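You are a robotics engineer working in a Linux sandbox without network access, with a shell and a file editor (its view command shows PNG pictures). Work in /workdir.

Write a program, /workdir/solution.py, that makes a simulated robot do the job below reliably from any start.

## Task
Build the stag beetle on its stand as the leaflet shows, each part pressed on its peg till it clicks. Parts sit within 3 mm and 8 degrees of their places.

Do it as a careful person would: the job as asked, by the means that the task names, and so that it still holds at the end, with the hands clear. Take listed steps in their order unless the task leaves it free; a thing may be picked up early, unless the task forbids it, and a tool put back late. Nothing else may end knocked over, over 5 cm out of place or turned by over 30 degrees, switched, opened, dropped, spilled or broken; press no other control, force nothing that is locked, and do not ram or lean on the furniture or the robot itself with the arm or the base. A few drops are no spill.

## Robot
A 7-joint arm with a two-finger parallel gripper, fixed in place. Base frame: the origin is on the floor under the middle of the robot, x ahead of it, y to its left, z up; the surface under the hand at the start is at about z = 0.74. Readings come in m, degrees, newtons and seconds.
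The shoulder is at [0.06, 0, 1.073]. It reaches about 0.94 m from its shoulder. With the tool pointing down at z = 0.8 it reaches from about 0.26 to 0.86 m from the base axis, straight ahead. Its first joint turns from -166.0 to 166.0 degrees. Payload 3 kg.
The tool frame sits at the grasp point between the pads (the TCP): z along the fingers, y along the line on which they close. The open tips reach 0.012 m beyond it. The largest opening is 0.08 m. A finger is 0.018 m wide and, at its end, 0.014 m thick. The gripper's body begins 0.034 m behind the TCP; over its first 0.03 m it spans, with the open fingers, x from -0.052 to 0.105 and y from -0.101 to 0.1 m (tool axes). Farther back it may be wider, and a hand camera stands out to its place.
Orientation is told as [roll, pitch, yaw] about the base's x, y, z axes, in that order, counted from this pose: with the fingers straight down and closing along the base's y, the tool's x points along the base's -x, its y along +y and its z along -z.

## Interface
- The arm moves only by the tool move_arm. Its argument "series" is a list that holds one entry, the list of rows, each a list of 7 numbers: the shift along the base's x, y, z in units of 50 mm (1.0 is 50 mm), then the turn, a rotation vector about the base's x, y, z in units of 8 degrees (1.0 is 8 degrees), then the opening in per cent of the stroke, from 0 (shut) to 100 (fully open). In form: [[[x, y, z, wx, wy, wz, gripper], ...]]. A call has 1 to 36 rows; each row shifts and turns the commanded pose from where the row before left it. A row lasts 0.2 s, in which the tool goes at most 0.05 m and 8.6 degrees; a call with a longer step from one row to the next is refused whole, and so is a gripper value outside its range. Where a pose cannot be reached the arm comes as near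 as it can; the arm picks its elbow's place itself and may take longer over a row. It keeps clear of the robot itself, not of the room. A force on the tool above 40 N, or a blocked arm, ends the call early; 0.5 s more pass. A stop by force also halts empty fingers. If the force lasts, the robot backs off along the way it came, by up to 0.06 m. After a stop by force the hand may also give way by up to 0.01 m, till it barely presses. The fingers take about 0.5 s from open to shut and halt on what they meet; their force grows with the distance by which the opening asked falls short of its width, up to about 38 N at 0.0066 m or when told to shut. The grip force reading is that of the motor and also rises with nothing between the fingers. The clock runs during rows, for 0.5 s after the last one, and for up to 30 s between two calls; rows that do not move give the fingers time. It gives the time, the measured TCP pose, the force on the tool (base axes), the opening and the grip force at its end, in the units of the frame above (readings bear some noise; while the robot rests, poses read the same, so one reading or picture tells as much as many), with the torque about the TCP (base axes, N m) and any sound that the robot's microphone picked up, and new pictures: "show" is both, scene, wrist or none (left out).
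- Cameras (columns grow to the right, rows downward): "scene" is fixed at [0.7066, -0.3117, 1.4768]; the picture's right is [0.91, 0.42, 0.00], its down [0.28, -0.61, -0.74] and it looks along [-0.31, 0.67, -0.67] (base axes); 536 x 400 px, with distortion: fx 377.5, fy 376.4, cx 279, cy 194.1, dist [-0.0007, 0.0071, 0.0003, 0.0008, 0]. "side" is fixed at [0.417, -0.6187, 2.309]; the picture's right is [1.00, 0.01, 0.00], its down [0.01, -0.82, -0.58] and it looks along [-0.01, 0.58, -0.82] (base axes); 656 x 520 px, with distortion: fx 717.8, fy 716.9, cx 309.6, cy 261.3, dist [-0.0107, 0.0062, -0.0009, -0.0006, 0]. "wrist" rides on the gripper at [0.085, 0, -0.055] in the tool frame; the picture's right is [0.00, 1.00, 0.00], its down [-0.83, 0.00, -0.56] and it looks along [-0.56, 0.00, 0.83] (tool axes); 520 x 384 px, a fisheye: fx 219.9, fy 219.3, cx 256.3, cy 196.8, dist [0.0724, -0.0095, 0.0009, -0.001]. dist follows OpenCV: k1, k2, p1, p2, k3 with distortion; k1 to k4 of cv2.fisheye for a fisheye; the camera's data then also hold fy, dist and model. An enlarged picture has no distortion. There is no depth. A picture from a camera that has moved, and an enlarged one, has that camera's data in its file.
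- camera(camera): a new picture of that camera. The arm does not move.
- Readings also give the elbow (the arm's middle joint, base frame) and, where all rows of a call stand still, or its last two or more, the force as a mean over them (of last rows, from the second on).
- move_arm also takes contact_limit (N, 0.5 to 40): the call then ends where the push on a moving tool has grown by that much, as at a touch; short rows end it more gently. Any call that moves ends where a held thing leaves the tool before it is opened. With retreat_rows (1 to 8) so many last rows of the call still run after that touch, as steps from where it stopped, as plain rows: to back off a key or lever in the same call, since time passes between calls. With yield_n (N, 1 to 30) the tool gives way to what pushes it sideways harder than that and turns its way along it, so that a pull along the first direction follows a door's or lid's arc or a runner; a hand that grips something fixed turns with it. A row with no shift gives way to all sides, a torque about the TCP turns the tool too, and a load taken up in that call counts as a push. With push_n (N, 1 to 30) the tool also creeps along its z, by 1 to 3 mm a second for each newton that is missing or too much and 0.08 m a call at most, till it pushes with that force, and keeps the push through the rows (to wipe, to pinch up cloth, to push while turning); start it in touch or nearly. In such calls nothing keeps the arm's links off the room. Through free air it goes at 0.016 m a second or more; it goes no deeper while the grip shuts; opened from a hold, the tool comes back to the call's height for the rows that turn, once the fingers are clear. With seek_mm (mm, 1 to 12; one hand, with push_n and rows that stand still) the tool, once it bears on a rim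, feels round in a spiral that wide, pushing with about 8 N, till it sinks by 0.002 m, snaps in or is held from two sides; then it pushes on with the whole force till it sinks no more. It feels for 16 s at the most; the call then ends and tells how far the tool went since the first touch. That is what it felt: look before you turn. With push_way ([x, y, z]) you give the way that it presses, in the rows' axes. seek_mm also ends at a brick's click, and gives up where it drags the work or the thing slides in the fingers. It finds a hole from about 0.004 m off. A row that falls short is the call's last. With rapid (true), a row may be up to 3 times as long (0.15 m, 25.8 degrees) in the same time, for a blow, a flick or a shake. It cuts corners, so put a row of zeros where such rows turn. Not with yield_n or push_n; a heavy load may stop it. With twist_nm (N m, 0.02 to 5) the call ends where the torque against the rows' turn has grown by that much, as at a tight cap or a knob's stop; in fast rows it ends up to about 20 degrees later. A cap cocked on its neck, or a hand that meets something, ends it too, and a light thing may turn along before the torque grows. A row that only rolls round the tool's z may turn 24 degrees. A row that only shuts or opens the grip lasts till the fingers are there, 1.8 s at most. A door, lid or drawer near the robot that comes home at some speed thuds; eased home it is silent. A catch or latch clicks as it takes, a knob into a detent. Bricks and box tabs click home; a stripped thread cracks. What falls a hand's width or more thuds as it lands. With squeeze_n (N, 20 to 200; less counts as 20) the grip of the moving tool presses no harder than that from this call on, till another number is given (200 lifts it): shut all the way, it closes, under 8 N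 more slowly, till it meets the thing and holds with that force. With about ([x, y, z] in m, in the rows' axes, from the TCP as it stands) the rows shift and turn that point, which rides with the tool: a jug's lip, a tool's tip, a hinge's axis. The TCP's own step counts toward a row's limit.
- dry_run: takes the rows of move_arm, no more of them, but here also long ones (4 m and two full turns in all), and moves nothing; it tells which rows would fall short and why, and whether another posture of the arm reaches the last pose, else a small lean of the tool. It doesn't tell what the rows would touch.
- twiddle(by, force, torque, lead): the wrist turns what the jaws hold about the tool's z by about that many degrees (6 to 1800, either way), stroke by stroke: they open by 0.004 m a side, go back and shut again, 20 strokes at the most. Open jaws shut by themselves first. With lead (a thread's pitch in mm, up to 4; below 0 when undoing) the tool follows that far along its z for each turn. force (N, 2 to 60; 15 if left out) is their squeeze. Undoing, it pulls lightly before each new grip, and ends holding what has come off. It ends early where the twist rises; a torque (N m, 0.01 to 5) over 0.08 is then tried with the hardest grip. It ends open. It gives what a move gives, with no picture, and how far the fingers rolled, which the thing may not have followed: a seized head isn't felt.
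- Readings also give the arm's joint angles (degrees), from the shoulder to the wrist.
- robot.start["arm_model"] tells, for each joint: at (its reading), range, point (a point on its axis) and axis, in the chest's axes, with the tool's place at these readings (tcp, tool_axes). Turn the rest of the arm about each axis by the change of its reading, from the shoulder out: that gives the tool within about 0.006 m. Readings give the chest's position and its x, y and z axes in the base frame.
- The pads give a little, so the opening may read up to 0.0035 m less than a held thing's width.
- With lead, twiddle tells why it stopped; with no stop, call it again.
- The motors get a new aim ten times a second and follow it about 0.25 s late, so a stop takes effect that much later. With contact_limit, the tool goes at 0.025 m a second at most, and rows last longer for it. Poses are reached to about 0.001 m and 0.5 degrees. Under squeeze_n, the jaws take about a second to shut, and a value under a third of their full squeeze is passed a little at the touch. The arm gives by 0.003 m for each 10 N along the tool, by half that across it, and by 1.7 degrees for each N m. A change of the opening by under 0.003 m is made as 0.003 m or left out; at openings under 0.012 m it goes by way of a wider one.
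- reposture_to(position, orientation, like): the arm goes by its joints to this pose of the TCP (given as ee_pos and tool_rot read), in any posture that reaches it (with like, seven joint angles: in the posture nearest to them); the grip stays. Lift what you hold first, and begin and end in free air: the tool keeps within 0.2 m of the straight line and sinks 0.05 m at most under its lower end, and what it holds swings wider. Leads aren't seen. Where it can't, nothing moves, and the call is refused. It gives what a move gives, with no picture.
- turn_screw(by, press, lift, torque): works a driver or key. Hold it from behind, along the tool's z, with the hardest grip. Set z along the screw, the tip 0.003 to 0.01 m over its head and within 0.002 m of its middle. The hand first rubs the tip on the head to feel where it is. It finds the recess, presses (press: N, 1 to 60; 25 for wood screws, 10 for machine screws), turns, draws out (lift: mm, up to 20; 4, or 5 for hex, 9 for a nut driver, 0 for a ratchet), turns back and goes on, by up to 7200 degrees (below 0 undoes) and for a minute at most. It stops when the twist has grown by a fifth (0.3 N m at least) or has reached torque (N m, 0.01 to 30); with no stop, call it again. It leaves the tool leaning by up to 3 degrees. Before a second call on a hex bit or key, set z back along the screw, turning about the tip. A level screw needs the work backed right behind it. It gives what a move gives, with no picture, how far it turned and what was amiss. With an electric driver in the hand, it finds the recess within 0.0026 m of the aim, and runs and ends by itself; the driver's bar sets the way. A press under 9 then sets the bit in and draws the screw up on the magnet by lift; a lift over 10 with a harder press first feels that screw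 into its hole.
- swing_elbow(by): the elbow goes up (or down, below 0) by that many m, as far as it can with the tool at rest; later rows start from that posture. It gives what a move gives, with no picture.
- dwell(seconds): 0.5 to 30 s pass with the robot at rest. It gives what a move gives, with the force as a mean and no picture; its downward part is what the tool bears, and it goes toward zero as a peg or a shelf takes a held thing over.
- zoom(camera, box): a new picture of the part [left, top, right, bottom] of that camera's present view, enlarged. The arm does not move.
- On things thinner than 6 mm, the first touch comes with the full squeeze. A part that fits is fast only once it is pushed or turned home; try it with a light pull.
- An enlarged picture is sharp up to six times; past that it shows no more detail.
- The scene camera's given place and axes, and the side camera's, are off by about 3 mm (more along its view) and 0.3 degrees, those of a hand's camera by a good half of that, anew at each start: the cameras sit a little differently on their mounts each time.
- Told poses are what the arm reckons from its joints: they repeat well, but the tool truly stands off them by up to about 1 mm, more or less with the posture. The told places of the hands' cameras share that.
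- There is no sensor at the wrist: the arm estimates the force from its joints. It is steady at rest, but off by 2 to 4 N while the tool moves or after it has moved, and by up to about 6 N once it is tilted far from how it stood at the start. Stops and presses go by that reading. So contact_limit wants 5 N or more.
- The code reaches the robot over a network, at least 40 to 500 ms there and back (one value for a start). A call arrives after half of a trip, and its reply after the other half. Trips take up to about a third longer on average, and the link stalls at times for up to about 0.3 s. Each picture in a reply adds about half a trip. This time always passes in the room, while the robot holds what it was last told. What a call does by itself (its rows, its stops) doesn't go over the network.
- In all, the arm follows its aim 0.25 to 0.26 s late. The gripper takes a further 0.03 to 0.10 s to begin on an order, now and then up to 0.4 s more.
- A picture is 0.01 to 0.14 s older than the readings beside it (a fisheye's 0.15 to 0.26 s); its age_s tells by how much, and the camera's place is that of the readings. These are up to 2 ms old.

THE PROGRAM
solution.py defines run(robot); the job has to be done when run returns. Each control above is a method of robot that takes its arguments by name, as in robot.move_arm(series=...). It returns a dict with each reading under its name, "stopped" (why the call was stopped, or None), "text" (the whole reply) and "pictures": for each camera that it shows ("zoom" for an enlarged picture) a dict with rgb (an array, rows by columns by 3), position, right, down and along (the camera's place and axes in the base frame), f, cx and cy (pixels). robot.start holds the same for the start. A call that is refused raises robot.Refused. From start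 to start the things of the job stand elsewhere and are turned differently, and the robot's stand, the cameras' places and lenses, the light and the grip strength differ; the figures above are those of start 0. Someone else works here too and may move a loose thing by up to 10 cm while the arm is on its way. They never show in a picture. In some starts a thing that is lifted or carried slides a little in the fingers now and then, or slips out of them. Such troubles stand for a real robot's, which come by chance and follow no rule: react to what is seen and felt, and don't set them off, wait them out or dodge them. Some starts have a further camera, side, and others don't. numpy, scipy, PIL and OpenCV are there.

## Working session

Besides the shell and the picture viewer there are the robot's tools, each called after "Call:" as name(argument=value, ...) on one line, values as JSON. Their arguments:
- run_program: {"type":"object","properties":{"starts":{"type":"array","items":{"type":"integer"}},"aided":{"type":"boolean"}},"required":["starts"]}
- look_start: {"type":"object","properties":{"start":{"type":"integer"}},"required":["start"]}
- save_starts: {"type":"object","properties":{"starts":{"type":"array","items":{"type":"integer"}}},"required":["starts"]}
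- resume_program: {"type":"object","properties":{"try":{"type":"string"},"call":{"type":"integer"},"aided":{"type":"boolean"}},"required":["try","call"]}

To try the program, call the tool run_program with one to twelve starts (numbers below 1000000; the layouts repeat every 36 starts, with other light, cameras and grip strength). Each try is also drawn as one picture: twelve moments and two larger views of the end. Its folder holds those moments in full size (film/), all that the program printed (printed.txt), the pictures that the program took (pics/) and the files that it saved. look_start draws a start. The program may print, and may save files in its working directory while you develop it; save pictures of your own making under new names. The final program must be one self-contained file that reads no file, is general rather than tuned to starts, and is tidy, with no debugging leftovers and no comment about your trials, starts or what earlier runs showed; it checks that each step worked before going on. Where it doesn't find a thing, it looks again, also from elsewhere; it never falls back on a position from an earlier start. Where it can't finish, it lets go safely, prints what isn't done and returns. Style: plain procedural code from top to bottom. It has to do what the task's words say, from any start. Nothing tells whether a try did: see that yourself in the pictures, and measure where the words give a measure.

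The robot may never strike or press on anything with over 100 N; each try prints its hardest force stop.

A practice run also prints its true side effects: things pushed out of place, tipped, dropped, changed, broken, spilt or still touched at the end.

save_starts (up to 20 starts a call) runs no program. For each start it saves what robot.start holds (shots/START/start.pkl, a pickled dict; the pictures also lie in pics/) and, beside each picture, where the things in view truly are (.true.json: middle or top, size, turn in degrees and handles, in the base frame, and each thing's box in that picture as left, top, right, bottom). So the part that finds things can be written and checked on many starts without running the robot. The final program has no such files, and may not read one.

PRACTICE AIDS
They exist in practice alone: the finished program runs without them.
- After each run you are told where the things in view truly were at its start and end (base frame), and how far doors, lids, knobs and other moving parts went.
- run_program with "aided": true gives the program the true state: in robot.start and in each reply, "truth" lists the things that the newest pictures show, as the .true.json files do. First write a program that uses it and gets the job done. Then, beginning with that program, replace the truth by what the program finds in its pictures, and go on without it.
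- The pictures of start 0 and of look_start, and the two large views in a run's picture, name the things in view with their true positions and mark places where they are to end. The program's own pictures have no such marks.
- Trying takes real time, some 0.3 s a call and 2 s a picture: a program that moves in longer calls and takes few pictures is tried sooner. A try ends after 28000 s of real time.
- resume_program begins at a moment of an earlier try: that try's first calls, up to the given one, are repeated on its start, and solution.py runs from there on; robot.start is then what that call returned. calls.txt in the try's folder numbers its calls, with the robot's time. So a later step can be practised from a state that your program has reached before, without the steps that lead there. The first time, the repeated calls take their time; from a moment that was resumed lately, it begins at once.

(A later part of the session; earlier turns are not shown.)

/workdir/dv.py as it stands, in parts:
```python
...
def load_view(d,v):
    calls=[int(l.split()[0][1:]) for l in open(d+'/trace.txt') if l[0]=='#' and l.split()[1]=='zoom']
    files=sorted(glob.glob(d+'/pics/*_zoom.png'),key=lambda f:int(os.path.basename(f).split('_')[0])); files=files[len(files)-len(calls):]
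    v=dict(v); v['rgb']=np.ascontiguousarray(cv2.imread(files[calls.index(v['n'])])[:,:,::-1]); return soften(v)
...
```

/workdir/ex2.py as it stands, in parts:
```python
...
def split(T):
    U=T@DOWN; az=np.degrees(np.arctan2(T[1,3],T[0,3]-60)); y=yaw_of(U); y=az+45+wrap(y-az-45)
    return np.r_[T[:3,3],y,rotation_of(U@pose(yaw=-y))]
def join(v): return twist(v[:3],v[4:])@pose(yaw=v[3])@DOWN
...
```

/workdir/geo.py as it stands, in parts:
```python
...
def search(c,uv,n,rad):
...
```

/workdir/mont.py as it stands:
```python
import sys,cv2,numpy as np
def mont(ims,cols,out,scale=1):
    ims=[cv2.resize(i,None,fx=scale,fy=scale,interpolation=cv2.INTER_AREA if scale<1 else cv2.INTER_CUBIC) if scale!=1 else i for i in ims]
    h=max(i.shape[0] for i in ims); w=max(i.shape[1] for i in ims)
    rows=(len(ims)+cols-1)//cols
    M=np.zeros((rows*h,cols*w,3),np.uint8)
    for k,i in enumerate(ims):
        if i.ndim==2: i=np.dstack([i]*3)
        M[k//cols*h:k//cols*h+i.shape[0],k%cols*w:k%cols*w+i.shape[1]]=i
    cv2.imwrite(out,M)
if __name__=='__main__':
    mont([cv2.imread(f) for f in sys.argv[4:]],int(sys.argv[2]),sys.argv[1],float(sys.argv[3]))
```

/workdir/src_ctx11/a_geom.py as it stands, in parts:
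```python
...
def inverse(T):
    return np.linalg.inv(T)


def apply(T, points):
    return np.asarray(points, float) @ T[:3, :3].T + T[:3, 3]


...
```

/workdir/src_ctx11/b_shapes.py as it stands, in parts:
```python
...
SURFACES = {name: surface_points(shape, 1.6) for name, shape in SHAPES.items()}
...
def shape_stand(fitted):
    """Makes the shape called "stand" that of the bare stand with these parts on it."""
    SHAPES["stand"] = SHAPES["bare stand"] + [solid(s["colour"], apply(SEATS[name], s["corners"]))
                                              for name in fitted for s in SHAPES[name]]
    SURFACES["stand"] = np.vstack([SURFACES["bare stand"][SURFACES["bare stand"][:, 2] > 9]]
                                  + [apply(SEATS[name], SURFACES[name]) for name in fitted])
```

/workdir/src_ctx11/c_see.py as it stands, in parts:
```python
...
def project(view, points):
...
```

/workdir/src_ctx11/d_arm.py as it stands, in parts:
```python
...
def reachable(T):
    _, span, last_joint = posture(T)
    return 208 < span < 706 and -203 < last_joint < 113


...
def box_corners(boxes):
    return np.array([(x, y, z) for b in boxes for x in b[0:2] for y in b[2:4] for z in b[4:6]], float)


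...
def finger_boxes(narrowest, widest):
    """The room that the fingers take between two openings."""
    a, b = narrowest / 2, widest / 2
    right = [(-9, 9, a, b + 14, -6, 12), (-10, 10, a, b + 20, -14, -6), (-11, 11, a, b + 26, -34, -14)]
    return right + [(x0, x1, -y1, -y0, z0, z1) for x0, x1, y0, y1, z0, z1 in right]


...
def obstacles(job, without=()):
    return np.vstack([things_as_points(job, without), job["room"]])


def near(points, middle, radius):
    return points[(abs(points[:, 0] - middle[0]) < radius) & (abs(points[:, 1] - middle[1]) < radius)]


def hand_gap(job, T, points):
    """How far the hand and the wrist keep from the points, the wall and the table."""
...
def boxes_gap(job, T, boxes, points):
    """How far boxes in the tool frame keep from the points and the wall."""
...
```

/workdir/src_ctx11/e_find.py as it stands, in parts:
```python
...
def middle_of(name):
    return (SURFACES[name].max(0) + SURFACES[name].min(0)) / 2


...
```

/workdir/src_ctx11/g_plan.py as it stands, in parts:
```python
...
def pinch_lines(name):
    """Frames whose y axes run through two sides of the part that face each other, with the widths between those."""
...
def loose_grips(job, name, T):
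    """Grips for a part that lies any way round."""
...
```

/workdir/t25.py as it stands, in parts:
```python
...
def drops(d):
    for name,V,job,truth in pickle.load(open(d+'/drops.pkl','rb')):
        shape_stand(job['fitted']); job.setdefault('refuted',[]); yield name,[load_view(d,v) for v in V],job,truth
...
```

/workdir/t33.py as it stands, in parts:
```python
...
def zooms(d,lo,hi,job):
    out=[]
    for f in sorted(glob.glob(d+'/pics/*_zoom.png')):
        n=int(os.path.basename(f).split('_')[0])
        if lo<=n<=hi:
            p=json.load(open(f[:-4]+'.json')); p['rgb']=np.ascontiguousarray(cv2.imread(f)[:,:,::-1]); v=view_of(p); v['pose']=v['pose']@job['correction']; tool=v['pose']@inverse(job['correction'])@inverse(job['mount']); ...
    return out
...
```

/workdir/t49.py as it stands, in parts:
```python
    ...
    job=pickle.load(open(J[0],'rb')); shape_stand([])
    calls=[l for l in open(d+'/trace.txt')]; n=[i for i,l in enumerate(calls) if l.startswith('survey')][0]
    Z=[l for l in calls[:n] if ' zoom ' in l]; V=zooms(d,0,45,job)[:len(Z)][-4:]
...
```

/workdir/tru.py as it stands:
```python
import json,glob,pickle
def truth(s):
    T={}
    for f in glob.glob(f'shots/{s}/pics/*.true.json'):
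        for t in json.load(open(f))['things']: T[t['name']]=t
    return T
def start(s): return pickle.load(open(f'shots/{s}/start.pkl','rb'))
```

View /workdir/v/a.png

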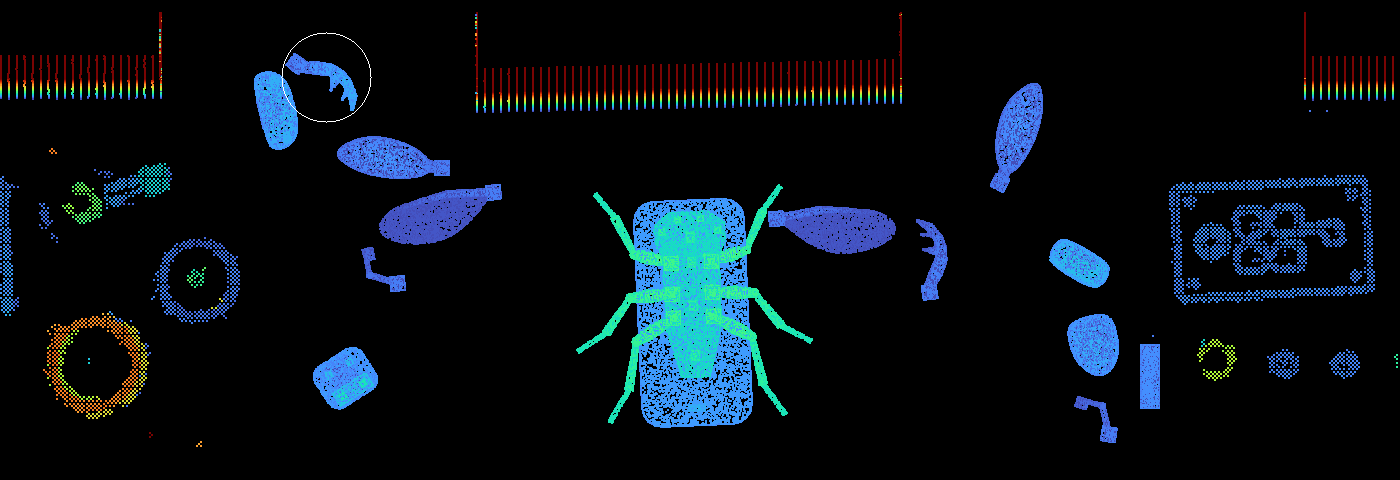

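```bash
cd /workdir && grep -h -A12 -E "take_hold: (left|right) jaw \((-?11|-?7.5)" runs/0[34]*/trace.txt | grep -E "take_hold: |take_hold<pick_up r1" | cut -c1-150 | paste - - | cut -c1-260; echo; grep -h -A14 -E "drag: (left|right) jaw" runs/0[34]*/trace.txt | grep -E "drag: |drag<relocate r[0-9]+ (c18|t)" | cut -c1-150; python3 - <<'E'
from t33 import *
d='runs/047_start97'; job=pickle.load(open(d+'/job309.pkl','rb'))
import cv2
ims=[]
calls=[int(l.split()[0][1:]) for l in open(d+'/trace.txt') if l[0]=='#' and l.split()[1]=='zoom']
files=sorted(glob.glob(d+'/pics/*_zoom.png'),key=lambda f:int(os.path.basename(f).split('_')[0])); files=files[len(files)-len(calls):]
for n in (233,241,255,291,299,305):
    im=cv2.imread(files[calls.index(n)]); im=cv2.resize(im,(440,int(440*im.shape[0]/im.shape[1]))); c=np.zeros((400,440,3),np.uint8); c[:min(400,im.shape[0])]=im[:400]; cv2.putText(c,str(n),(2,14),0,.5,(0,0,255)); ims.append(c)
cv2.imwrite('v/a.png',np.vstack([np.hstack(ims[:3]),np.hstack(ims[3:])]))
E
grep -n "jaw" src/b_shapes.py; sed -n '/^def jaw/,/^$/p' src/b_shapes.py
```

```text
  take_hold: right jaw (7.5, 16.0, 236.0) lean-16 cost11 at[333.0, 201.0, 6.0]	#274  take_hold<pick_up r1 t590 p[779.5,365.3,754.5] F[1.0,0.0,-1.0] w11.6
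  take_hold: right jaw (7.5, 16.0, 56.0) lean40 cost23 at[264.0, 150.0, 6.0]	#271  take_hold<pick_up r1 t620 p[435.5,-548.0,755.4] F[1.0,3.0,0.0] w11.4
  take_hold: right jaw (7.5, 16.0, 56.0) lean0 cost3 at[-15.0, 101.0, 6.0]	#145  take_hold<pick_up r1 t322 p[598.1,80.5,752.9] F[0.0,1.0,1.0] w11.1
  take_hold: left jaw (-7.5, 16.0, 124.0) lean32 cost19 at[-452.0, 147.0, 6.0]	#239  take_hold<pick_up r1 t548 p[653.6,559.2,755.6] F[2.0,-0.0,1.0] w11.6 [left jaw (645,572,746,39,1)]
  take_hold: right jaw (7.5, 16.0, 56.0) lean-16 cost11 at[305.0, 195.0, 7.0]	#264  take_hold<pick_up r1 t626 p[800.7,311.0,754.9] F[-1.0,-1.0,0.0] w11.4
  take_hold: left jaw (-7.5, 16.0, 124.0) lean16 cost11 at[-352.0, 103.0, 6.0]	#239  take_hold<pick_up r1 t481 p[145.4,789.7,756.2] F[0.0,-2.0,1.0] w11.0 [left jaw (128,794,746,75,0)]
  take_hold: right jaw (7.5, 16.0, 236.0) lean-16 cost11 at[341.0, 201.0, 6.0]	#274  take_hold<pick_up r1 t684 p[779.4,363.2,754.8] F[1.0,-0.0,-2.0] w11.3
  take_hold: left jaw (-11.0, 44.0, 270.0) lean24 cost18 at[-338.0, 87.0, 6.0]	  take_hold: left jaw (-11.0, 44.0, 270.0) lean-8 cost10 at[-363.0, 211.0, 6.0]
#243  take_hold<pick_up r1 t692 p[471.9,659.7,761.8] F[1.0,-0.0,6.0] w0.0 [left jaw (470,680,746,171,0)]	  take_hold: left jaw (-11.0, 44.0, 270.0) lean-16 cost14 at[-367.0, 195.0, 6.0]
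  take_hold: left jaw (-11.0, 44.0, 270.0) lean-8 cost10 at[-367.0, 182.0, 6.0]	  take_hold: left jaw (-11.0, 44.0, 270.0) lean-16 cost14 at[-366.0, 198.0, 6.0]
#301  take_hold<pick_up r1 t903 p[467.6,659.8,763.0] F[1.0,1.0,6.0] w0.0 [left jaw (458,676,746,-172,0)]	  take_hold: right jaw (7.5, 16.0, 56.0) lean16 cost11 at[219.0, 126.0, 6.0]
#262  take_hold<pick_up r1 t717 p[458.2,-494.9,754.9] F[-0.0,1.0,2.0] w11.2	

  drag: right jaw (15.0, 30.0, 2.0) lean0 cost4 at[264.0, 168.0, 7.0]
#245  drag<relocate r3 t565 p[437.3,-567.6,763.7] F[-3.0,4.0,6.0] w0.0
#246  drag<relocate r12 c18 t568 p[396.0,-568.3,763.6] F[2.0,1.0,4.0] w0.0
  drag: right jaw (15.0, 30.0, 2.0) lean-20 cost22 at[333.0, 210.0, 7.0]
#266  drag<relocate r3 t576 p[784.7,360.5,765.8] F[-4.0,-0.0,8.0] w0.0
#267  drag<relocate r6 c18 t578 p[777.7,354.2,765.7] F[1.0,1.0,3.0] w0.0
  drag: right jaw (15.0, 30.0, 0.0) lean46 cost48 at[263.0, 168.0, 7.0]
#263  drag<relocate r3 t606 p[436.2,-570.1,766.0] F[0.0,4.0,7.0] w0.0
#264  drag<relocate r7 c18 t608 p[422.4,-556.2,765.8] F[3.0,-0.0,4.0] w0.0
  drag: right jaw (0.0, 1.0, -1.0) lean0 cost4 at[325.0, 179.0, 6.0]
#251  drag<relocate r5 t633 p[775.5,-110.8,763.8] F[-2.0,-0.0,7.0] w0.0
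#252  drag<relocate r8 c18 t635 p[746.4,-110.5,763.8] F[2.0,-1.0,5.0] w0.0
  drag: right jaw (0.0, 1.0, -1.0) lean0 cost1 at[12.0, 121.0, 6.0]
#138  drag<relocate r5 t287 p[604.3,37.5,763.1] F[-2.0,1.0,7.0] w0.0
#139  drag<relocate r17 c18 t291 p[575.8,-21.3,763.2] F[0.0,2.0,6.0] w0.0
  drag: left wing (3.0, 0.0, -1.0) lean0 cost6 at[-163.0, 124.0, 6.0]
  drag: right jaw (0.0, 1.0, -1.0) lean0 cost1 at[13.0, 119.0, 6.0]
#137  drag<relocate r5 t307 p[604.0,36.8,763.0] F[-3.0,1.0,7.0] w0.0
#138  drag<relocate r11 c18 t310 p[584.9,65.5,763.2] F[-1.0,-2.0,6.0] w0.0
  drag: right jaw (1.0, 1.0, -1.0) lean-20 cost22 at[339.0, 211.0, 6.0]
#266  drag<relocate r5 t668 p[784.7,359.4,764.7] F[-3.0,-0.0,5.0] w0.0
#267  drag<relocate r5 c18 t670 p[777.7,352.9,764.6] F[2.0,1.0,2.0] w0.0
  drag: left jaw (3.0, 0.0, -1.0) lean-30 cost36 at[-262.0, 210.0, 6.0]
#235  drag<relocate r5 t671 p[526.6,576.1,762.4] F[-1.0,0.0,5.0] w0.0
#236  drag<relocate r23 c18 t677 p[455.9,646.7,761.8] F[1.0,-0.0,3.0] w0.0 [left jaw (475,670,746,146,0)]
  drag: left jaw (3.0, 1.0, -1.0) lean-10 cost16 at[-365.0, 214.0, 6.0]
#257  drag<relocate r5 t750 p[472.2,652.2,761.1] F[-1.0,-1.0,3.0] w0.0 [left jaw (472,679,746,171,0)]
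#258  drag<relocate r6 c18 t752 p[458.0,637.6,758.7] F[1.0,1.0,-0.0] w0.0 [left jaw (469,676,746,171,0)]
  drag: left jaw (3.0, 1.0, -1.0) lean-10 cost16 at[-364.0, 212.0, 6.0]
#275  drag<relocate r5 t817 p[470.4,649.3,761.1] F[-1.0,-1.0,3.0] w0.0
#276  drag<relocate r9 c18 t820 p[449.1,627.9,757.9] F[-0.0,0.0,-1.0] w0.0 [left jaw (466,672,746,171,0)]
  drag: left jaw (2.0, 0.0, -1.0) lean-10 cost14 at[-365.0, 206.0, 6.0]
#293  drag<relocate r5 t886 p[476.8,656.8,763.4] F[-0.0,-1.0,6.0] w0.0
#294  drag<relocate r4 c18 t888 p[469.9,649.6,762.1] F[1.0,1.0,4.0] w0.0
  drag: right jaw (1.0, 1.0, -1.0) lean0 cost4 at[268.0, 168.0, 6.0]
73:             "jaw": ("rust", 11.5, 94), "feeler": ("green", 28, 82)}
93:    "jaw": hub("rust")
177:         "right front leg", "left jaw", "right jaw", "left feeler", "right feeler", "thorax", "abdomen", "head",
```

View /workdir/v/a.png

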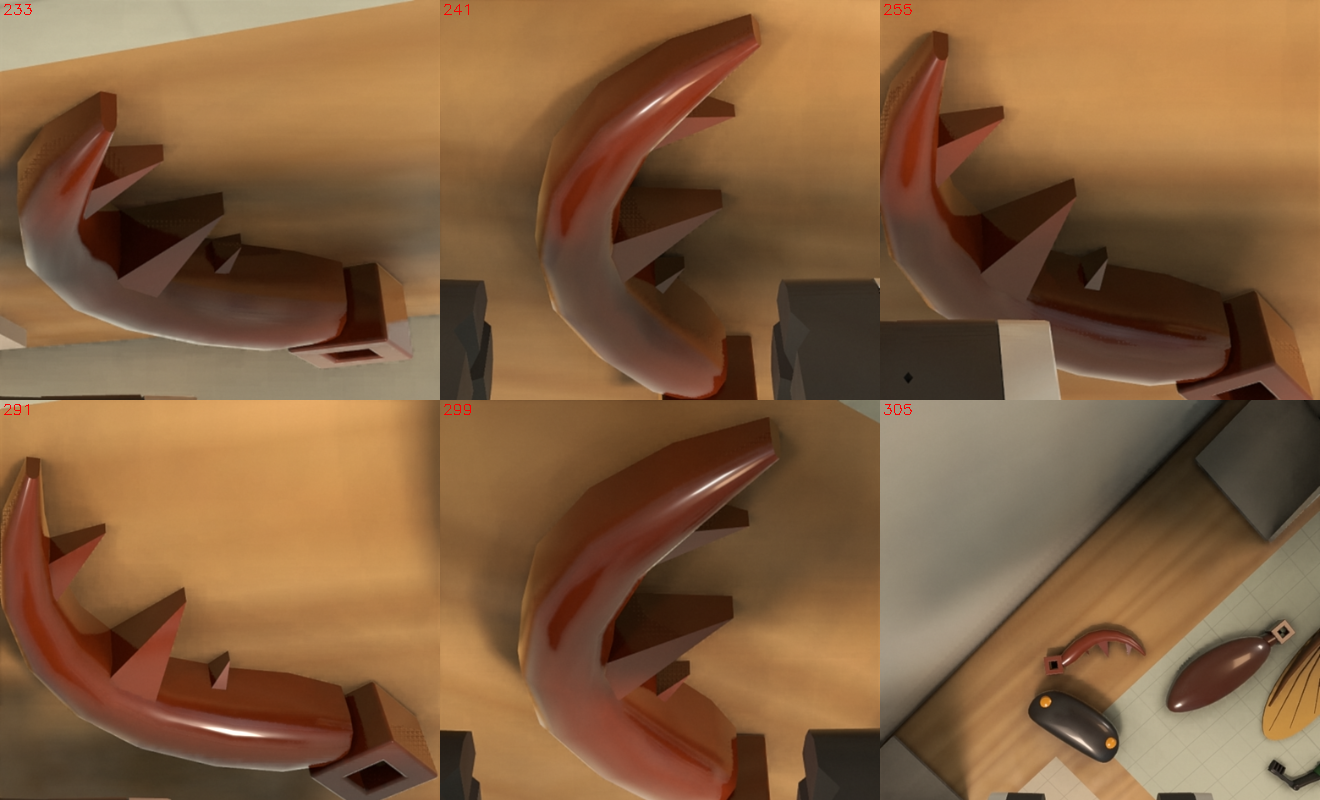

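```bash
cd /workdir && tail -12 runs/047_start97/trace.txt | cut -c1-200; sed -n 60,186p src/b_shapes.py; python3 tr.py runs/047_start43 351 368 | cut -c1-200 | grep -v "fit[0-9]"; python3 - <<'E'
from t33 import *
d='runs/047_start43'
ims=[]
calls=[int(l.split()[0][1:]) for l in open(d+'/trace.txt') if l[0]=='#' and l.split()[1]=='zoom']
files=sorted(glob.glob(d+'/pics/*_zoom.png'),key=lambda f:int(os.path.basename(f).split('_')[0])); files=files[len(files)-len(calls):]
D=pickle.load(open(d+'/drops.pkl','rb'))
name,V,job,truth=[x for x in D if x[0]=='right feeler'][0]; shape_stand(job['fitted'])
T=pickle.load(open(d+'/job375.pkl','rb'))['poses'][name]
for v in V:
    v=load_view(d,v); px=project(v,apply(T,middle_of(name))); k=3.2
    M=np.array([[k,0,220-k*px[0]],[0,k,220-k*px[1]]]); im=cv2.warpAffine(np.ascontiguousarray(v['rgb'][:,:,::-1]),M,(440,440),flags=cv2.INTER_CUBIC); ims.append(im)
cv2.imwrite('v/a.png',np.vstack([np.hstack(ims[:2]),np.hstack(ims[2:4])]))
E
```

```text
#318 zoom photograph<look_over
#319  travel<look_over r8 t974 p[326.7,666.9,938.1] F[1.0,-0.0,-1.0] w22.0 q[49,30,19,106,-22,19,-166]
#320 zoom photograph<look_over
  TRAVEL FAILED
  seek left jaw 0.72 at[458.0,674.0,746.0] tilt0 truth(458,676,746,-172,0)
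  look_over lost []
  HOLD FAILED
== left jaw real1885s lost[] call320
  relocate left jaw False
#321  rise<withdraw r4 t1006 p[326.9,666.8,977.5] F[0.0,2.0,-2.0] w22.0
#322  travel<withdraw r28 t1013 p[416.9,191.8,1000.3] F[-0.0,-0.0,-2.0] w79.9 q[18,-19,9,150,4,48,-44]
end real1929s
    rings = [[(x, y + a, z + b) for a in (-r, r) for b in (-r, r)] for x, y, z in path]
    return [(colour, np.vstack(pair)) for pair in zip(rings, rings[1:])]


def hub(colour):
    return [(colour, bevelled(0, 0, 14, 14, 0, 11)), ("hole", block(0, 0, 6.4, 6.4, 10.9, 11.02))]


def leg(colour, thigh, knee, shin, foot):
    return hub(colour) + limb("black", thigh) + [("black", knob(*knee))] + limb("black", shin) + limb("black", foot)


LIMB_PEGS = {"hind leg": ("blue", 20, -4), "middle leg": ("yellow", 20, 20), "front leg": ("red", 20, 51),
             "jaw": ("rust", 11.5, 94), "feeler": ("green", 28, 82)}
BODY_PEGS = {"abdomen": -42, "thorax": 8, "neck shield": 51, "head": 76}
DECK = 36

RIGHT_PARTS = {
    "hind leg": leg("blue",
                    [(6.7, -3.9, 3.6, 10.3), (13.9, -8.1, 5.3, 11.7), (21.6, -12.7, 6.0, 12.2),
                     (29.2, -17.2, 5.4, 11.1), (36.1, -21.3, 3.9, 9.5)], (37.7, -22.2, 4.0, 0, 9.1),
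                    [(38.5, -26.3, 2.5, 8.2), (47.2, -70.2, 3.9, 7.8)],
                    [(47.6, -70.7, 1.9, 4.9), (67.5, -101.4, 1.9, 3.6)]),
    "middle leg": leg("yellow",
                      [(6.9, -0.5, 3.8, 9.9), (14.9, -0.8, 5.3, 11.8), (23.7, -1.4, 6.1, 12.0),
                       (32.4, -1.9, 5.3, 11.2), (40.4, -2.3, 3.9, 9.2)], (41.8, -2.4, 4.0, 0, 9.1),
                      [(44.1, -5.3, 2.5, 8.2), (67.4, -36.4, 3.9, 8.0)],
                      [(67.8, -36.6, 1.9, 5.1), (96.5, -53.3, 1.8, 3.7)]),
    "front leg": leg("red",
                     [(6.7, 1.8, 3.5, 10.4), (13.1, 3.5, 5.0, 12.0), (20.4, 5.5, 5.9, 12.7),
                      (27.9, 7.6, 5.2, 11.8), (34.0, 9.2, 3.8, 10.1)], (36.0, 9.8, 4.0, 0, 9.4),
                     [(37.7, 13.4, 2.4, 8.6), (54.0, 47.7, 3.8, 8.2)],
                     [(54.3, 48.1, 1.9, 5.1), (72.5, 71.4, 1.9, 3.7)]),
    "jaw": hub("rust")
    + limb("rust", [(0.8, 6.2, 4.6, 11.1), (9.2, 18.4, 6.0, 12.4), (16.3, 30.8, 5.5, 11.7), (17.8, 41.8, 4.9, 11.3),
                    (16.2, 52.1, 4.1, 10.1), (9.1, 64.8, 3.6, 7.6), (-1.8, 72.5, 0.7, 4.2)])
    + limb("rust", [(12.8, 39.8, 4.0, 11.1), (-0.1, 43.0, 0.3, 2.8)])
    + limb("rust", [(12.1, 55.9, 1.8, 5.8), (-0.5, 58.3, 0.6, 3.6)]),
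    "feeler": leg("green", [(6.7, 2.6, 2.3, 9.2), (25.9, 10.3, 2.3, 8.2)], (27.0, 10.7, 2.8, 0, 8.4),
                  [(27.5, 13.3, 1.8, 6.2), (29.0, 25.8, 1.7, 5.8)], [(25.6, 25.9, 4.7, 6.8), (27.5, 37.1, 5.0, 4.7)]),
    "wing": hub("amber")
    + limb("ochre", [(6.9, 1.0, 3.3, 11.0), (45.0, 4.5, 3.1, 8.3), (74.0, 1.2, 1.7, 6.2), (96.7, -3.7, 1.0, 3.0)])
    + [("amber", prism(smooth([(7.7, -3.2), (29.8, 0.3), (59.8, 1.9), (90.4, 0), (108.8, -7.9), (117.4, -21.2),
                               (103.9, -35.1), (75.0, -41.0), (47.7, -37.0), (22.4, -20.9)]), [(0, 1), (1.8, 1)]))],
    "wing case": hub("rust") + limb("rust", [(7.2, 0.1, 4.7, 10.6), (16.0, 1.5, 5.8, 10.4)])
    + [("rust", prism(smooth([(11.5, 0.8), (22.2, 14.4), (44.6, 24.6), (71.9, 28.0), (93.9, 21.2), (104.8, 10.7),
                              (94.7, -0.2), (72.4, -9.0), (44.1, -11.9), (20.9, -8.6)]),
                      [(0, 1), (8.0, 1), (11.2, 0.94), (14.0, 0.57), (16.0, 0.20)]))],
}

MIDDLE_PARTS = {
    "thorax": [("black", block(0, 0, 23.8, 40, 0, 12.6)),
               ("black", prism(rounded(0, 0.9, 55.4, 47.5, 11.4), [(12.6, 1), (17, 1), (18, 0.97)])),
               ("black", block(0, 14, 38.6, 14.8, 18, 29.3))]
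    + [("tan", peg(x, -11.1, 6, 6, 18, 27.2)) for x in (-12, 12)]
    + [("rust", peg(x, 14, 6, 6, 29.5, 38.7)) for x in (-12, 12)],
    "abdomen": [("brown", block(0, -0.7, 30.5, 35.7, 0, 8.8)),
                ("brown", prism(smooth(both_sides([(0, 24.5), (16.8, 21.6), (22.9, 12.5), (23.6, -2.1), (19.6, -19.0),
                                                   (10.1, -31.3), (0, -35.1)])),
                                [(8.0, 1), (15.5, 1), (17.9, 0.91), (20.5, 0.60), (22.0, 0.20)]))],
    "head": [("black", block(0, 0.5, 29.3, 17.8, 0, 11.9)), ("black", block(0, 15.9, 3.3, 16.7, 0, 11.5)),
             ("black", prism(smooth(both_sides([(0, 26.8), (22.3, 24.5), (33.9, 17.5), (38.6, 7.6), (36.5, -3.5),
                                                (24.6, -7.2), (0, -7.9)])),
                             [(11.0, 1), (17.6, 1), (20.1, 0.94), (22.6, 0.73), (24.0, 0.30)]))]
    + [("orange", knob(x, 12.2, 4.4, 20.5, 22.8)) for x in (-29.3, 29.3)],
    "neck shield": [("black", block(0, 0, 23.4, 24, 0, 11.2)),
                    ("black", prism(smooth(both_sides([(0, 14.6), (18.4, 13.7), (28.0, 9.5), (30.4, -0.7),
                                                       (28.3, -9.7), (20.2, -14.7), (0, -16.0)])),
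                                    [(11.0, 1), (17.6, 1), (22.0, 0.91), (24.0, 0.79), (27.0, 0.30)]))]
    + stripe("yellow", [(0, -11.3, 25.7), (18.0, -11.3, 24.6), (27.0, -11.3, 20.3)], 1.0),
    "name plate": [("black", block(0, 0, 63.6, 17.7, 0, 14.6)), ("label", block(0, 0, 59.9, 14.0, 15, 15.2))],
}

STAND = ([("wood", prism(rounded(0, 0, 110, 225, 20), [(0, 1), (18, 1)])),
          ("brown", prism(both_sides([(14, -64), (27.5, -13), (28.5, 57), (28.5, 72)]), [(31, 1), (DECK, 1)])),
          ("brown", prism(both_sides([(28.5, 57), (35, 72), (35, 89), (19, 101)]), [(31, 1), (DECK, 1)])),
          ("white", peg(0, -95, 16, 6, 18, 24.5))]
         + [(colour, peg(s * x, y, 6, 6, DECK, DECK + 9)) for colour, x, y in LIMB_PEGS.values() for s in (-1, 1)]
         + [("white", peg(0, y, 8, 10, DECK, DECK + 8)) for y in BODY_PEGS.values()])

FINGER = [("black", block(0, 5, 18.6, 10, -8.5, 12.2)), ("grey", block(0, 12, 18.6, 4.6, -8.5, 12.2)),
          ("grey", np.vstack([block(0, 11, 19, 8, -8, -6), block(0, 14, 22, 26, -40, -24)]))]
PALM = [("grey", block(0, 0, 38, 202, -70, -34))]


def solid(colour, corners):
    hull = ConvexHull(corners)
    corners = corners[hull.vertices]
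    middle = (corners.max(0) + corners.min(0)) / 2
    return {"colour": colour, "corners": corners, "planes": np.unique(hull.equations.round(5), axis=0),
            "square": len(corners) <= 24 and (abs(hull.equations[:, :2]) > 0.9999).any(0).all(),
            "faces": hull.points[hull.simplices], "middle": middle,
            "radius": np.linalg.norm(corners - middle, axis=1).max()}


def surface_points(shape, spacing):
    """The corners and points strewn over the faces, about a spacing apart."""
    faces = np.vstack([s["faces"] for s in shape])
    area = np.linalg.norm(np.cross(faces[:, 1] - faces[:, 0], faces[:, 2] - faces[:, 0]), axis=1) / 2
    chance = np.random.default_rng(0)
    faces = faces[chance.choice(len(faces), int(area.sum() / spacing ** 2), p=area / area.sum())]
    strewn = np.einsum("ij,ijk->ik", chance.dirichlet((1, 1, 1), len(faces)), faces)
    return np.vstack([strewn] + [s["corners"] for s in shape])


SHAPES = {name: [solid(*s) for s in solids]
          for name, solids in {**MIDDLE_PARTS, "bare stand": STAND, "finger": FINGER, "palm": PALM}.items()}
SEATS = {"name plate": pose(0, -95, 18), **{name: pose(0, y, DECK) for name, y in BODY_PEGS.items()}}
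RIGHT_SEATS = {"wing": (12, -3.1, 54), "wing case": (12, 22, 65.5),
               **{kind: (x, y, DECK) for kind, (_, x, y) in LIMB_PEGS.items()}}
for kind, solids in RIGHT_PARTS.items():
    for side, sign in (("left", -1), ("right", 1)):
        SHAPES[f"{side} {kind}"] = [solid(colour, corners * (sign, 1, 1)) for colour, corners in solids]
        SEATS[f"{side} {kind}"] = pose(*np.multiply(RIGHT_SEATS[kind], (sign, 1, 1)))
SURFACES = {name: surface_points(shape, 1.6) for name, shape in SHAPES.items()}

ORDER = ["left hind leg", "right hind leg", "left middle leg", "right middle leg", "left front leg",
         "right front leg", "left jaw", "right jaw", "left feeler", "right feeler", "thorax", "abdomen", "head",
         "neck shield", "name plate", "left wing", "right wing", "left wing case", "right wing case"]


def shape_stand(fitted):
    """Makes the shape called "stand" that of the bare stand with these parts on it."""
    SHAPES["stand"] = SHAPES["bare stand"] + [solid(s["colour"], apply(SEATS[name], s["corners"]))
                                              for name in fitted for s in SHAPES[name]]
    SURFACES["stand"] = np.vstack([SURFACES["bare stand"][SURFACES["bare stand"][:, 2] > 9]]
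                                  + [apply(SEATS[name], SURFACES[name]) for name in fitted])
#351  rise<press_with_fingertips r4 t837 p[570.3,149.4,830.5] F[0,0,0] w0.0
== right feeler real1664s lost[] call351
  take_hold: right feeler (0.3, 0, 0.0) lean24 cost13 at[345, 48, 6]
#352  travel<close_in r18 t842 p[544,-233.7,816.5] F[-0,-1,0] w23.1 q[-17,29,-4,116,-19,52,-32]
#354  close_in<take_hold r4 c8 t845 p[544.6,-234,778.4] F[-0,-1,-0] w23.1 [abdomen (469,-164,751,-74,0)]
#356  take_hold<pick_up r6 c8 t847 p[544.8,-234.2,762.2] F[-1,1,1] w23.1
#357  take_hold<pick_up r1 t848 p[545,-234.3,761.8] F[-1,1,2] w12.9
#358  pick_up<work_on r2 t849 p[544.5,-233.9,774] F[1,-0,0] w12.9
#359  travel<lower_onto_peg r31 t856 p[570.1,90.2,840.7] F[-0,-0,-1] w0.0 q[-2,19,8,132,41,32,60] STOP stopped in row 27: the held thing left the tool; the commanded pose is
  TRAVEL FAILED
  LOWER FAILED
== right feeler real1679s lost['right feeler'] call359
#360  travel<look_at r9 t859 p[580.7,-33,947.7] F[-1,-0,2] w0.0 q[-7,6,-1,129,24,48,65]
  TRAVEL FAILED
#362  travel<look_over r6 t861 p[579.9,-108.1,947.2] F[-1,0,0] w0.0 q[-11,9,-4,125,23,52,58]
#364  travel<look_over r8 t864 p[460.7,-31.8,948.2] F[-0,0,1] w0.0 q[-8,-11,-1,151,25,45,62]
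#366  travel<look_over r8 t866 p[581.4,26.7,947.5] F[-1,0,-0] w0.0 q[-3,6,2,131,25,45,71]
  seek right feeler 0.70 at[579,78,774] tilt49 truthNone
  look_over lost []
  NO WAY TO SET UPRIGHT right feeler
== right feeler real1741s lost['right feeler'] call367
#368  travel<look_at r5 t891 p[578.3,27.6,939.6] F[-2,-0,-1] w0.0 q[-6,7,2,130,35,48,62]
```

View /workdir/v/a.png

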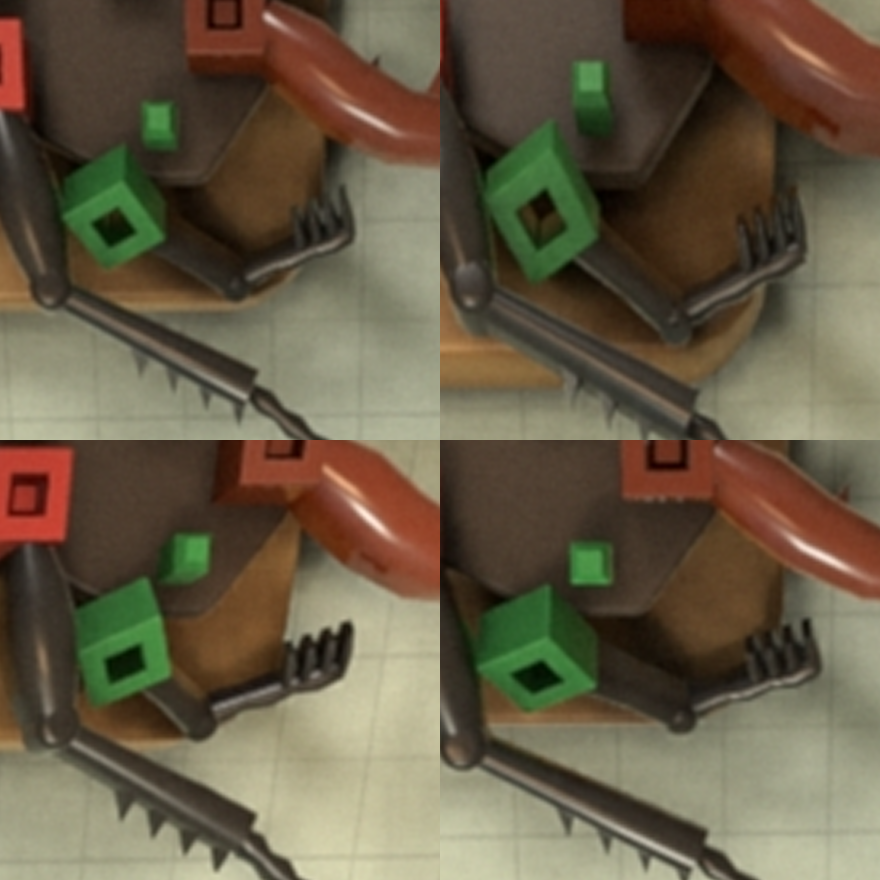

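```bash
cd /workdir && cat > t57.py <<'E'
exec(open('dv.py').read())
job=pickle.load(open(sys.argv[1],'rb')); shape_stand(job['fitted']); name=sys.argv[2]
T=job['poses'][name]; P=obstacles(job,[name]); S=job['poses']['stand']
print('in stand frame',apply(inverse(S)@T,[(0,0,5),(27,10.7,4),(27,32,3)]).round().tolist(),'stand in mat',apply(inverse(job['mat']),S[:3,3]).round())
for k,(F,w) in enumerate(pinch_lines(name)): print(k,F[:3,3].round(),F[:3,1].round(2),round(w,1),'roll',round(np.degrees(np.arcsin((T@F)[2,1]))))
G=loose_grips(job,name,T); print(len(G))
for g in G:
    U=T@g['pose']; f=finger_boxes(g['width'],g['opening']); beside=P[P[:,2]>apply(U,box_corners(f))[:,2].min()-0.7]
    print(g['key'][1:3],round(g['cost']),round(boxes_gap(job,U,f,beside),1),round(hand_gap(job,U,P)),reachable(U),end=' | ')
body=apply(T,SURFACES[name][::5]); above = near(P[P[:, 2] > max(T[2, 3] + 28, body[:, 2].max())], body.mean(0), 90); print('\nabove',len(above))
E
python3 t57.py runs/047_start43/job367.pkl "right feeler"; ls runs/*/drops.pkl | wc -l; cat t30.py | head -40
```

```text
in stand frame [[41.0, 73.0, 36.0], [51.0, 96.0, 22.0], [43.0, 114.0, 29.0]] stand in mat [  8. -13.   0.]
0 [ 0. -0.  3.] [0. 1. 0.] 14.0 roll 22
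1 [ 0. -0.  3.] [-1.  0.  0.] 14.0 roll 41
2 [0. 0. 6.] [0. 0. 1.] 11.0 roll 41
3 [16.  6.  2.] [-0.34  0.94  0.  ] 4.6 roll 35
4 [27. 32.  2.] [-0.98  0.17  0.  ] 9.7 roll 45
14
(0, 1) 18 -7.5 -14 False | (0, 1) 17 -7.1 -12 False | (0, 1) 16 -6.7 -11 True | (0, 1) 14 -6.0 -7 True | (0, 1) 16 -5.7 -8 True | (0, 1) 18 -5.9 -7 True | (0, 1) 20 -5.4 -3 True | (0, -1) 18 -5.9 -7 True | (0, -1) 17 -5.7 -8 True | (0, -1) 16 -5.7 -8 True | (0, -1) 14 -6.0 -7 True | (0, -1) 16 -6.7 -11 True | (0, -1) 18 -7.5 -14 True | (0, -1) 20 -8.5 -16 True | 
above 0
41
# righting simulation: real planning (travel too), ideal handling, quasi-static falls.  t30.py seed count
exec(open('dv.py').read())
def lr(H):
    U=H@DOWN; y=U[:3,1]; yaw=np.degrees(np.arctan2(-y[0],y[1])); roll=np.degrees(np.arcsin(y[2])); L=twist(turn=(-roll,0,0))@pose(yaw=-yaw)@U
    return round(rotation_of(L)[1]),round(roll)
LINE=[]
def move(job,targets,opening=None,*a,**k):
    if targets: job['tool']=job['aim']=targets[-1]
    if opening is not None: job['opening']=job['width']=opening
    return True
def take_hold(job,name,grip):
    T=job['poses'][name]@grip['pose']
    if not travel(job,backed(T,55),grip['opening']): LINE.append('NOAPPROACH'); job['failed'].append(grip['key']); return False
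    job['tool']=job['aim']=T; job['width']=grip['width']; return True
_tr=travel
def travel(job,*a,**k):
    ok=_tr(job,*a,**k)
    if not ok: LINE.append('TRAVELFAIL'+('H' if job['held'] else '')); pickle.dump((job,a),open('tfail.pkl','wb'))
    return ok
_ld=lay_down
def lay_down(job,spot):
    g=job['grip']; LINE.append(f"w{g['width']:.0f}{lr(job['source']@g['pose'])}>{lr(spot@g['pose'])}t{tilt_of(spot):.0f}d{np.linalg.norm((spot-job['source'])[:2,3]):.0f}".replace(' ','')); _ld(job,spot)
def rest(job,name,T):
    d=resting_directions(name)[(DIRECTIONS@-T[2,:3]).argmax()]; d=np.array([0,0,-1.]) if d[2]<-.97 else d
    R=np.eye(4); R[:3,:3]=Rotation.align_vectors([(0,0,-1)],[T[:3,:3]@d])[0].as_matrix(); m=pose(*apply(T,middle_of(name)))
    U=m@R@inverse(m)@T; return raised(U,job['mat'][2,3]-apply(U,SURFACES[name])[:,2].min())
if __name__=='__main__':
  rng=np.random.default_rng(int(sys.argv[1])); files=sorted(glob.glob('runs/03[23]_start*/job*.pkl'))
  for it in range(int(sys.argv[2])):
    f=files[rng.integers(len(files))]; job=pickle.load(open(f,'rb')); job.update(joints=[0]*7,failed=[],guesses={}); shape_stand(job['fitted'])
    left=[n for n in ORDER if n not in job['fitted']]; name=left[0]
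    if job['held'] or job['lost'] or job.get('on peg') or name not in job['poses']: continue
    c=apply(job['poses'].pop(name),middle_of(name)); pts=KDTree(obstacles(job)[:,:2])
    for k in range(300):
        R=np.eye(4); R[:3,:3]=Rotation.random(random_state=rng).as_matrix(); T=rest(job,name,pose(*c+rng.normal(0,10+k/4,3))@R@pose(*-middle_of(name)))
        B=apply(T,SURFACES[name])
        if tilt_of(T)>20 and pts.query(B[::5,:2])[0].min()>3 and (abs(apply(inverse(job['mat']),B)[:,:2])<(440,170)).all(): break
    else: continue
    job['poses'][name]=T; LINE.clear(); t=time.time(); job['tool']=job['aim']=home_pose(job); LINE.append(f"{tilt_of(T):.0f}"); t0=tilt_of(T)
    for k in range(6):
```

```bash
cd /workdir && python3 - <<'E'
import glob,re
n=0
for d in sorted(glob.glob('runs/04*_start*')):
    L=open(d+'/trace.txt').read().split('\n'); n+=1; pend=False; out=[]
    for i,l in enumerate(L):
        if 'held thing left' in l: pend=re.search(r'in row (\d+)',l); pend=(pend and pend.group(1),re.search(r' r(\d+)',l).group(1))
        if pend and l.startswith('  seek'):
            m=re.match(r'  seek (.*) (\d\.\d\d) at\[(.*),(.*),(.*)\] tilt(\d+)',l); out.append(f"{m[1].replace('left','l').replace('right','r')} {pend[0]}/{pend[1]} z{float(m[5])-740:.0f} t{m[6]}"); pend=False
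    if out: print(d[5:],' | '.join(out))
print(n)
E
cat x_drop.py; cat x_flip.py
```

```text
040_start75 abdomen 7/36 z11 t0
040_start76 r middle leg 7/18 z9 t8
040_start77 l jaw 18/31 z15 t98
040_start78 l front leg 14/18 z14 t123
040_start79 r hind leg 1/10 z5 t0
041_start77 name plate 19/33 z8 t99 | name plate 10/23 z6 t178
041_start79 r jaw 6/24 z8 t6 | thorax 11/36 z18 t0 | l wing 5/18 z4 t0
042_start81 l wing case 7/33 z8 t0
042_start86 r hind leg 4/25 z6 t0 | r jaw 9/33 z6 t0
045_start91 r hind leg 11/16 z14 t33 | r jaw 6/36 z6 t0
045_start92 l wing case 11/33 z7 t0
045_start94 r hind leg 7/16 z6 t0 | r middle leg 9/21 z5 t0 | l feeler 13/26 z5 t0 | neck shield 25/34 z11 t170
045_start98 l jaw 11/26 z6 t0 | r wing case 2/2 z7 t0
046_start106 name plate 24/36 z6 t0
046_start107 l jaw 10/28 z6 t0 | abdomen 5/32 z11 t0 | l wing case 16/36 z8 t0
047_start103 r middle leg 10/22 z6 t0 | l jaw 6/33 z6 t0 | l jaw 16/30 z6 t0 | r wing case 1/36 z8 t0
047_start43 l jaw 8/35 z14 t12 | r feeler 27/31 z34 t49
047_start88 r jaw 11/27 z6 t0
53


def views_around(job, point):
    view = look_at(job, point, 135, 255)
    views, above = [view] if view else [], job["aim"]
    for shift in ((0, 120, 0), (75, 0, 0), (0, -120, 0)) if view else ():
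        if travel(job, pose(*pose(yaw=yaw_of(above @ DOWN))[:3, :3] @ shift) @ above):
            views.append(photograph(job, disc(point, 135)))
    return views


def _run(robot):
    job = begin(robot); _J["job"] = job
    rng = np.random.default_rng(len(job["fitted"])); data = []
    def record(name, point):
        views = views_around(job, np.r_[point[:2], job["mat"][2, 3] + 15])
        data.append((name, [_light(v) for v in views], {**job, "robot": None, "poses": dict(job["poses"]), "lost": set(job["lost"])}, dict(robot.truth)))
        pickle.dump(data, open("drops.pkl", "wb"))
        job["poses"].pop(name, None); job["lost"].discard(name)
        t = robot.truth.get(name) or robot.truth.get("beetle " + name)
        dlog("  RECORD", name, t)
        return t
    def blob(name, t):
        r = radius_of(name) * 0.8
        g = plane_grid(np.arange(-r, r, 5), np.arange(-r, r, 5), t[2] + 12).reshape(-1, 3)
        job["room"] = np.vstack([job["room"], g[np.hypot(g[:, 0], g[:, 1]) < r] + (t[0], t[1], 0)])
    for name in list(job["lost"]):
        blob(name, record(name, apply(job["poses"][name], middle_of(name))))
    names = [n for n in ORDER if n in job["poses"] and not (n.startswith("right") and "leg" not in n)]
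    for k, name in enumerate(rng.permutation(names)[:8]):
        name = str(name)
        look_over(job, apply(job["poses"][name], middle_of(name)))
        if name in job["lost"]:
            continue
        grip = lifting_grip(job, name, job["poses"][name], all_grips(name), obstacles(job, [name]))
        if not grip or not pick_up(job, name, grip):
            continue
        for _ in range(30):
            others = [n for n in job["poses"] if n != "stand"]
            if k % 2 == 0 or not others:
                place = apply(job["poses"]["stand"], (rng.uniform(-70, 70), rng.uniform(-90, 90), 0))
            else:
                o = others[rng.integers(len(others))]
                place = apply(job["poses"][o], middle_of(o)) + np.r_[rng.uniform(-25, 25, 2), 0]
            T = hand_pose(0, 0, 0, yaw_of(job["aim"] @ DOWN) + rng.uniform(-60, 60), rng.uniform(-25, 65))
            T = pose(*place - apply(T @ job["in hand"], middle_of(name))) @ T
            pts = obstacles(job); tree = KDTree(pts)
            T = raised(T, 140)
            if not reachable(T) or hand_gap(job, T, pts) < 20 or apply(inverse(job["mat"]), place)[1] > 110:
                continue
            while True:
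                U = raised(T, -5); load = apply(U @ job["in hand"], SURFACES[name][::5])
                if min(tree.query(load)[0].min(), load[:, 2].min() - TABLE, hand_gap(job, U, pts), boxes_gap(job, U, finger_boxes(0, 80), pts) + 4) < 16:
                    break
                T = U
            if travel(job, T) or not still_held(job):
                break
        point = apply(job["tool"] @ job["in hand"], middle_of(name))
        job["held"] = None
        rise(job, 40, min(80, job["width"] + 15))
        blob(name, record(name, point))


import inspect
_src = open("/workdir/src/g_plan.py").read()
_src = _src[_src.index("def releases"):_src.index("def letting_go")].replace("def releases", "def _spoil").replace("    outcome = (0.6", "    tilts = 180 - tilts\n    outcome = (0.6")
exec(_src)
_releases = releases
NAMES = ["left feeler", "head", "left wing case", "neck shield", "name plate", "thorax", "abdomen", "left jaw", "left wing", "left front leg"]


def _run(robot):
    global releases
    job = begin(robot); _J["job"] = job; survey(job)
    for name in [n for n in NAMES if n in job["poses"]]:
        dlog("==", name, "real0s lost[] call%d" % robot.n)
        releases = _spoil
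        for k in range(3):
            if not find(job, name) or tilt_of(job["poses"][name]) > 140 or not set_upright(job, name):
                break
            put_back(job)
        releases = _releases
        dlog("  RIGHTING")
        for k in range(7):
            if not find(job, name) or lies_flat(job, name) or not set_upright(job, name):
                break
            put_back(job)
        dlog("  RESULT", name, k, is_known(job, name) and lies_flat(job, name), robot.truth.get(name) or robot.truth.get("beetle " + name))
        if job["held"] or not is_known(job, name):
            break
```

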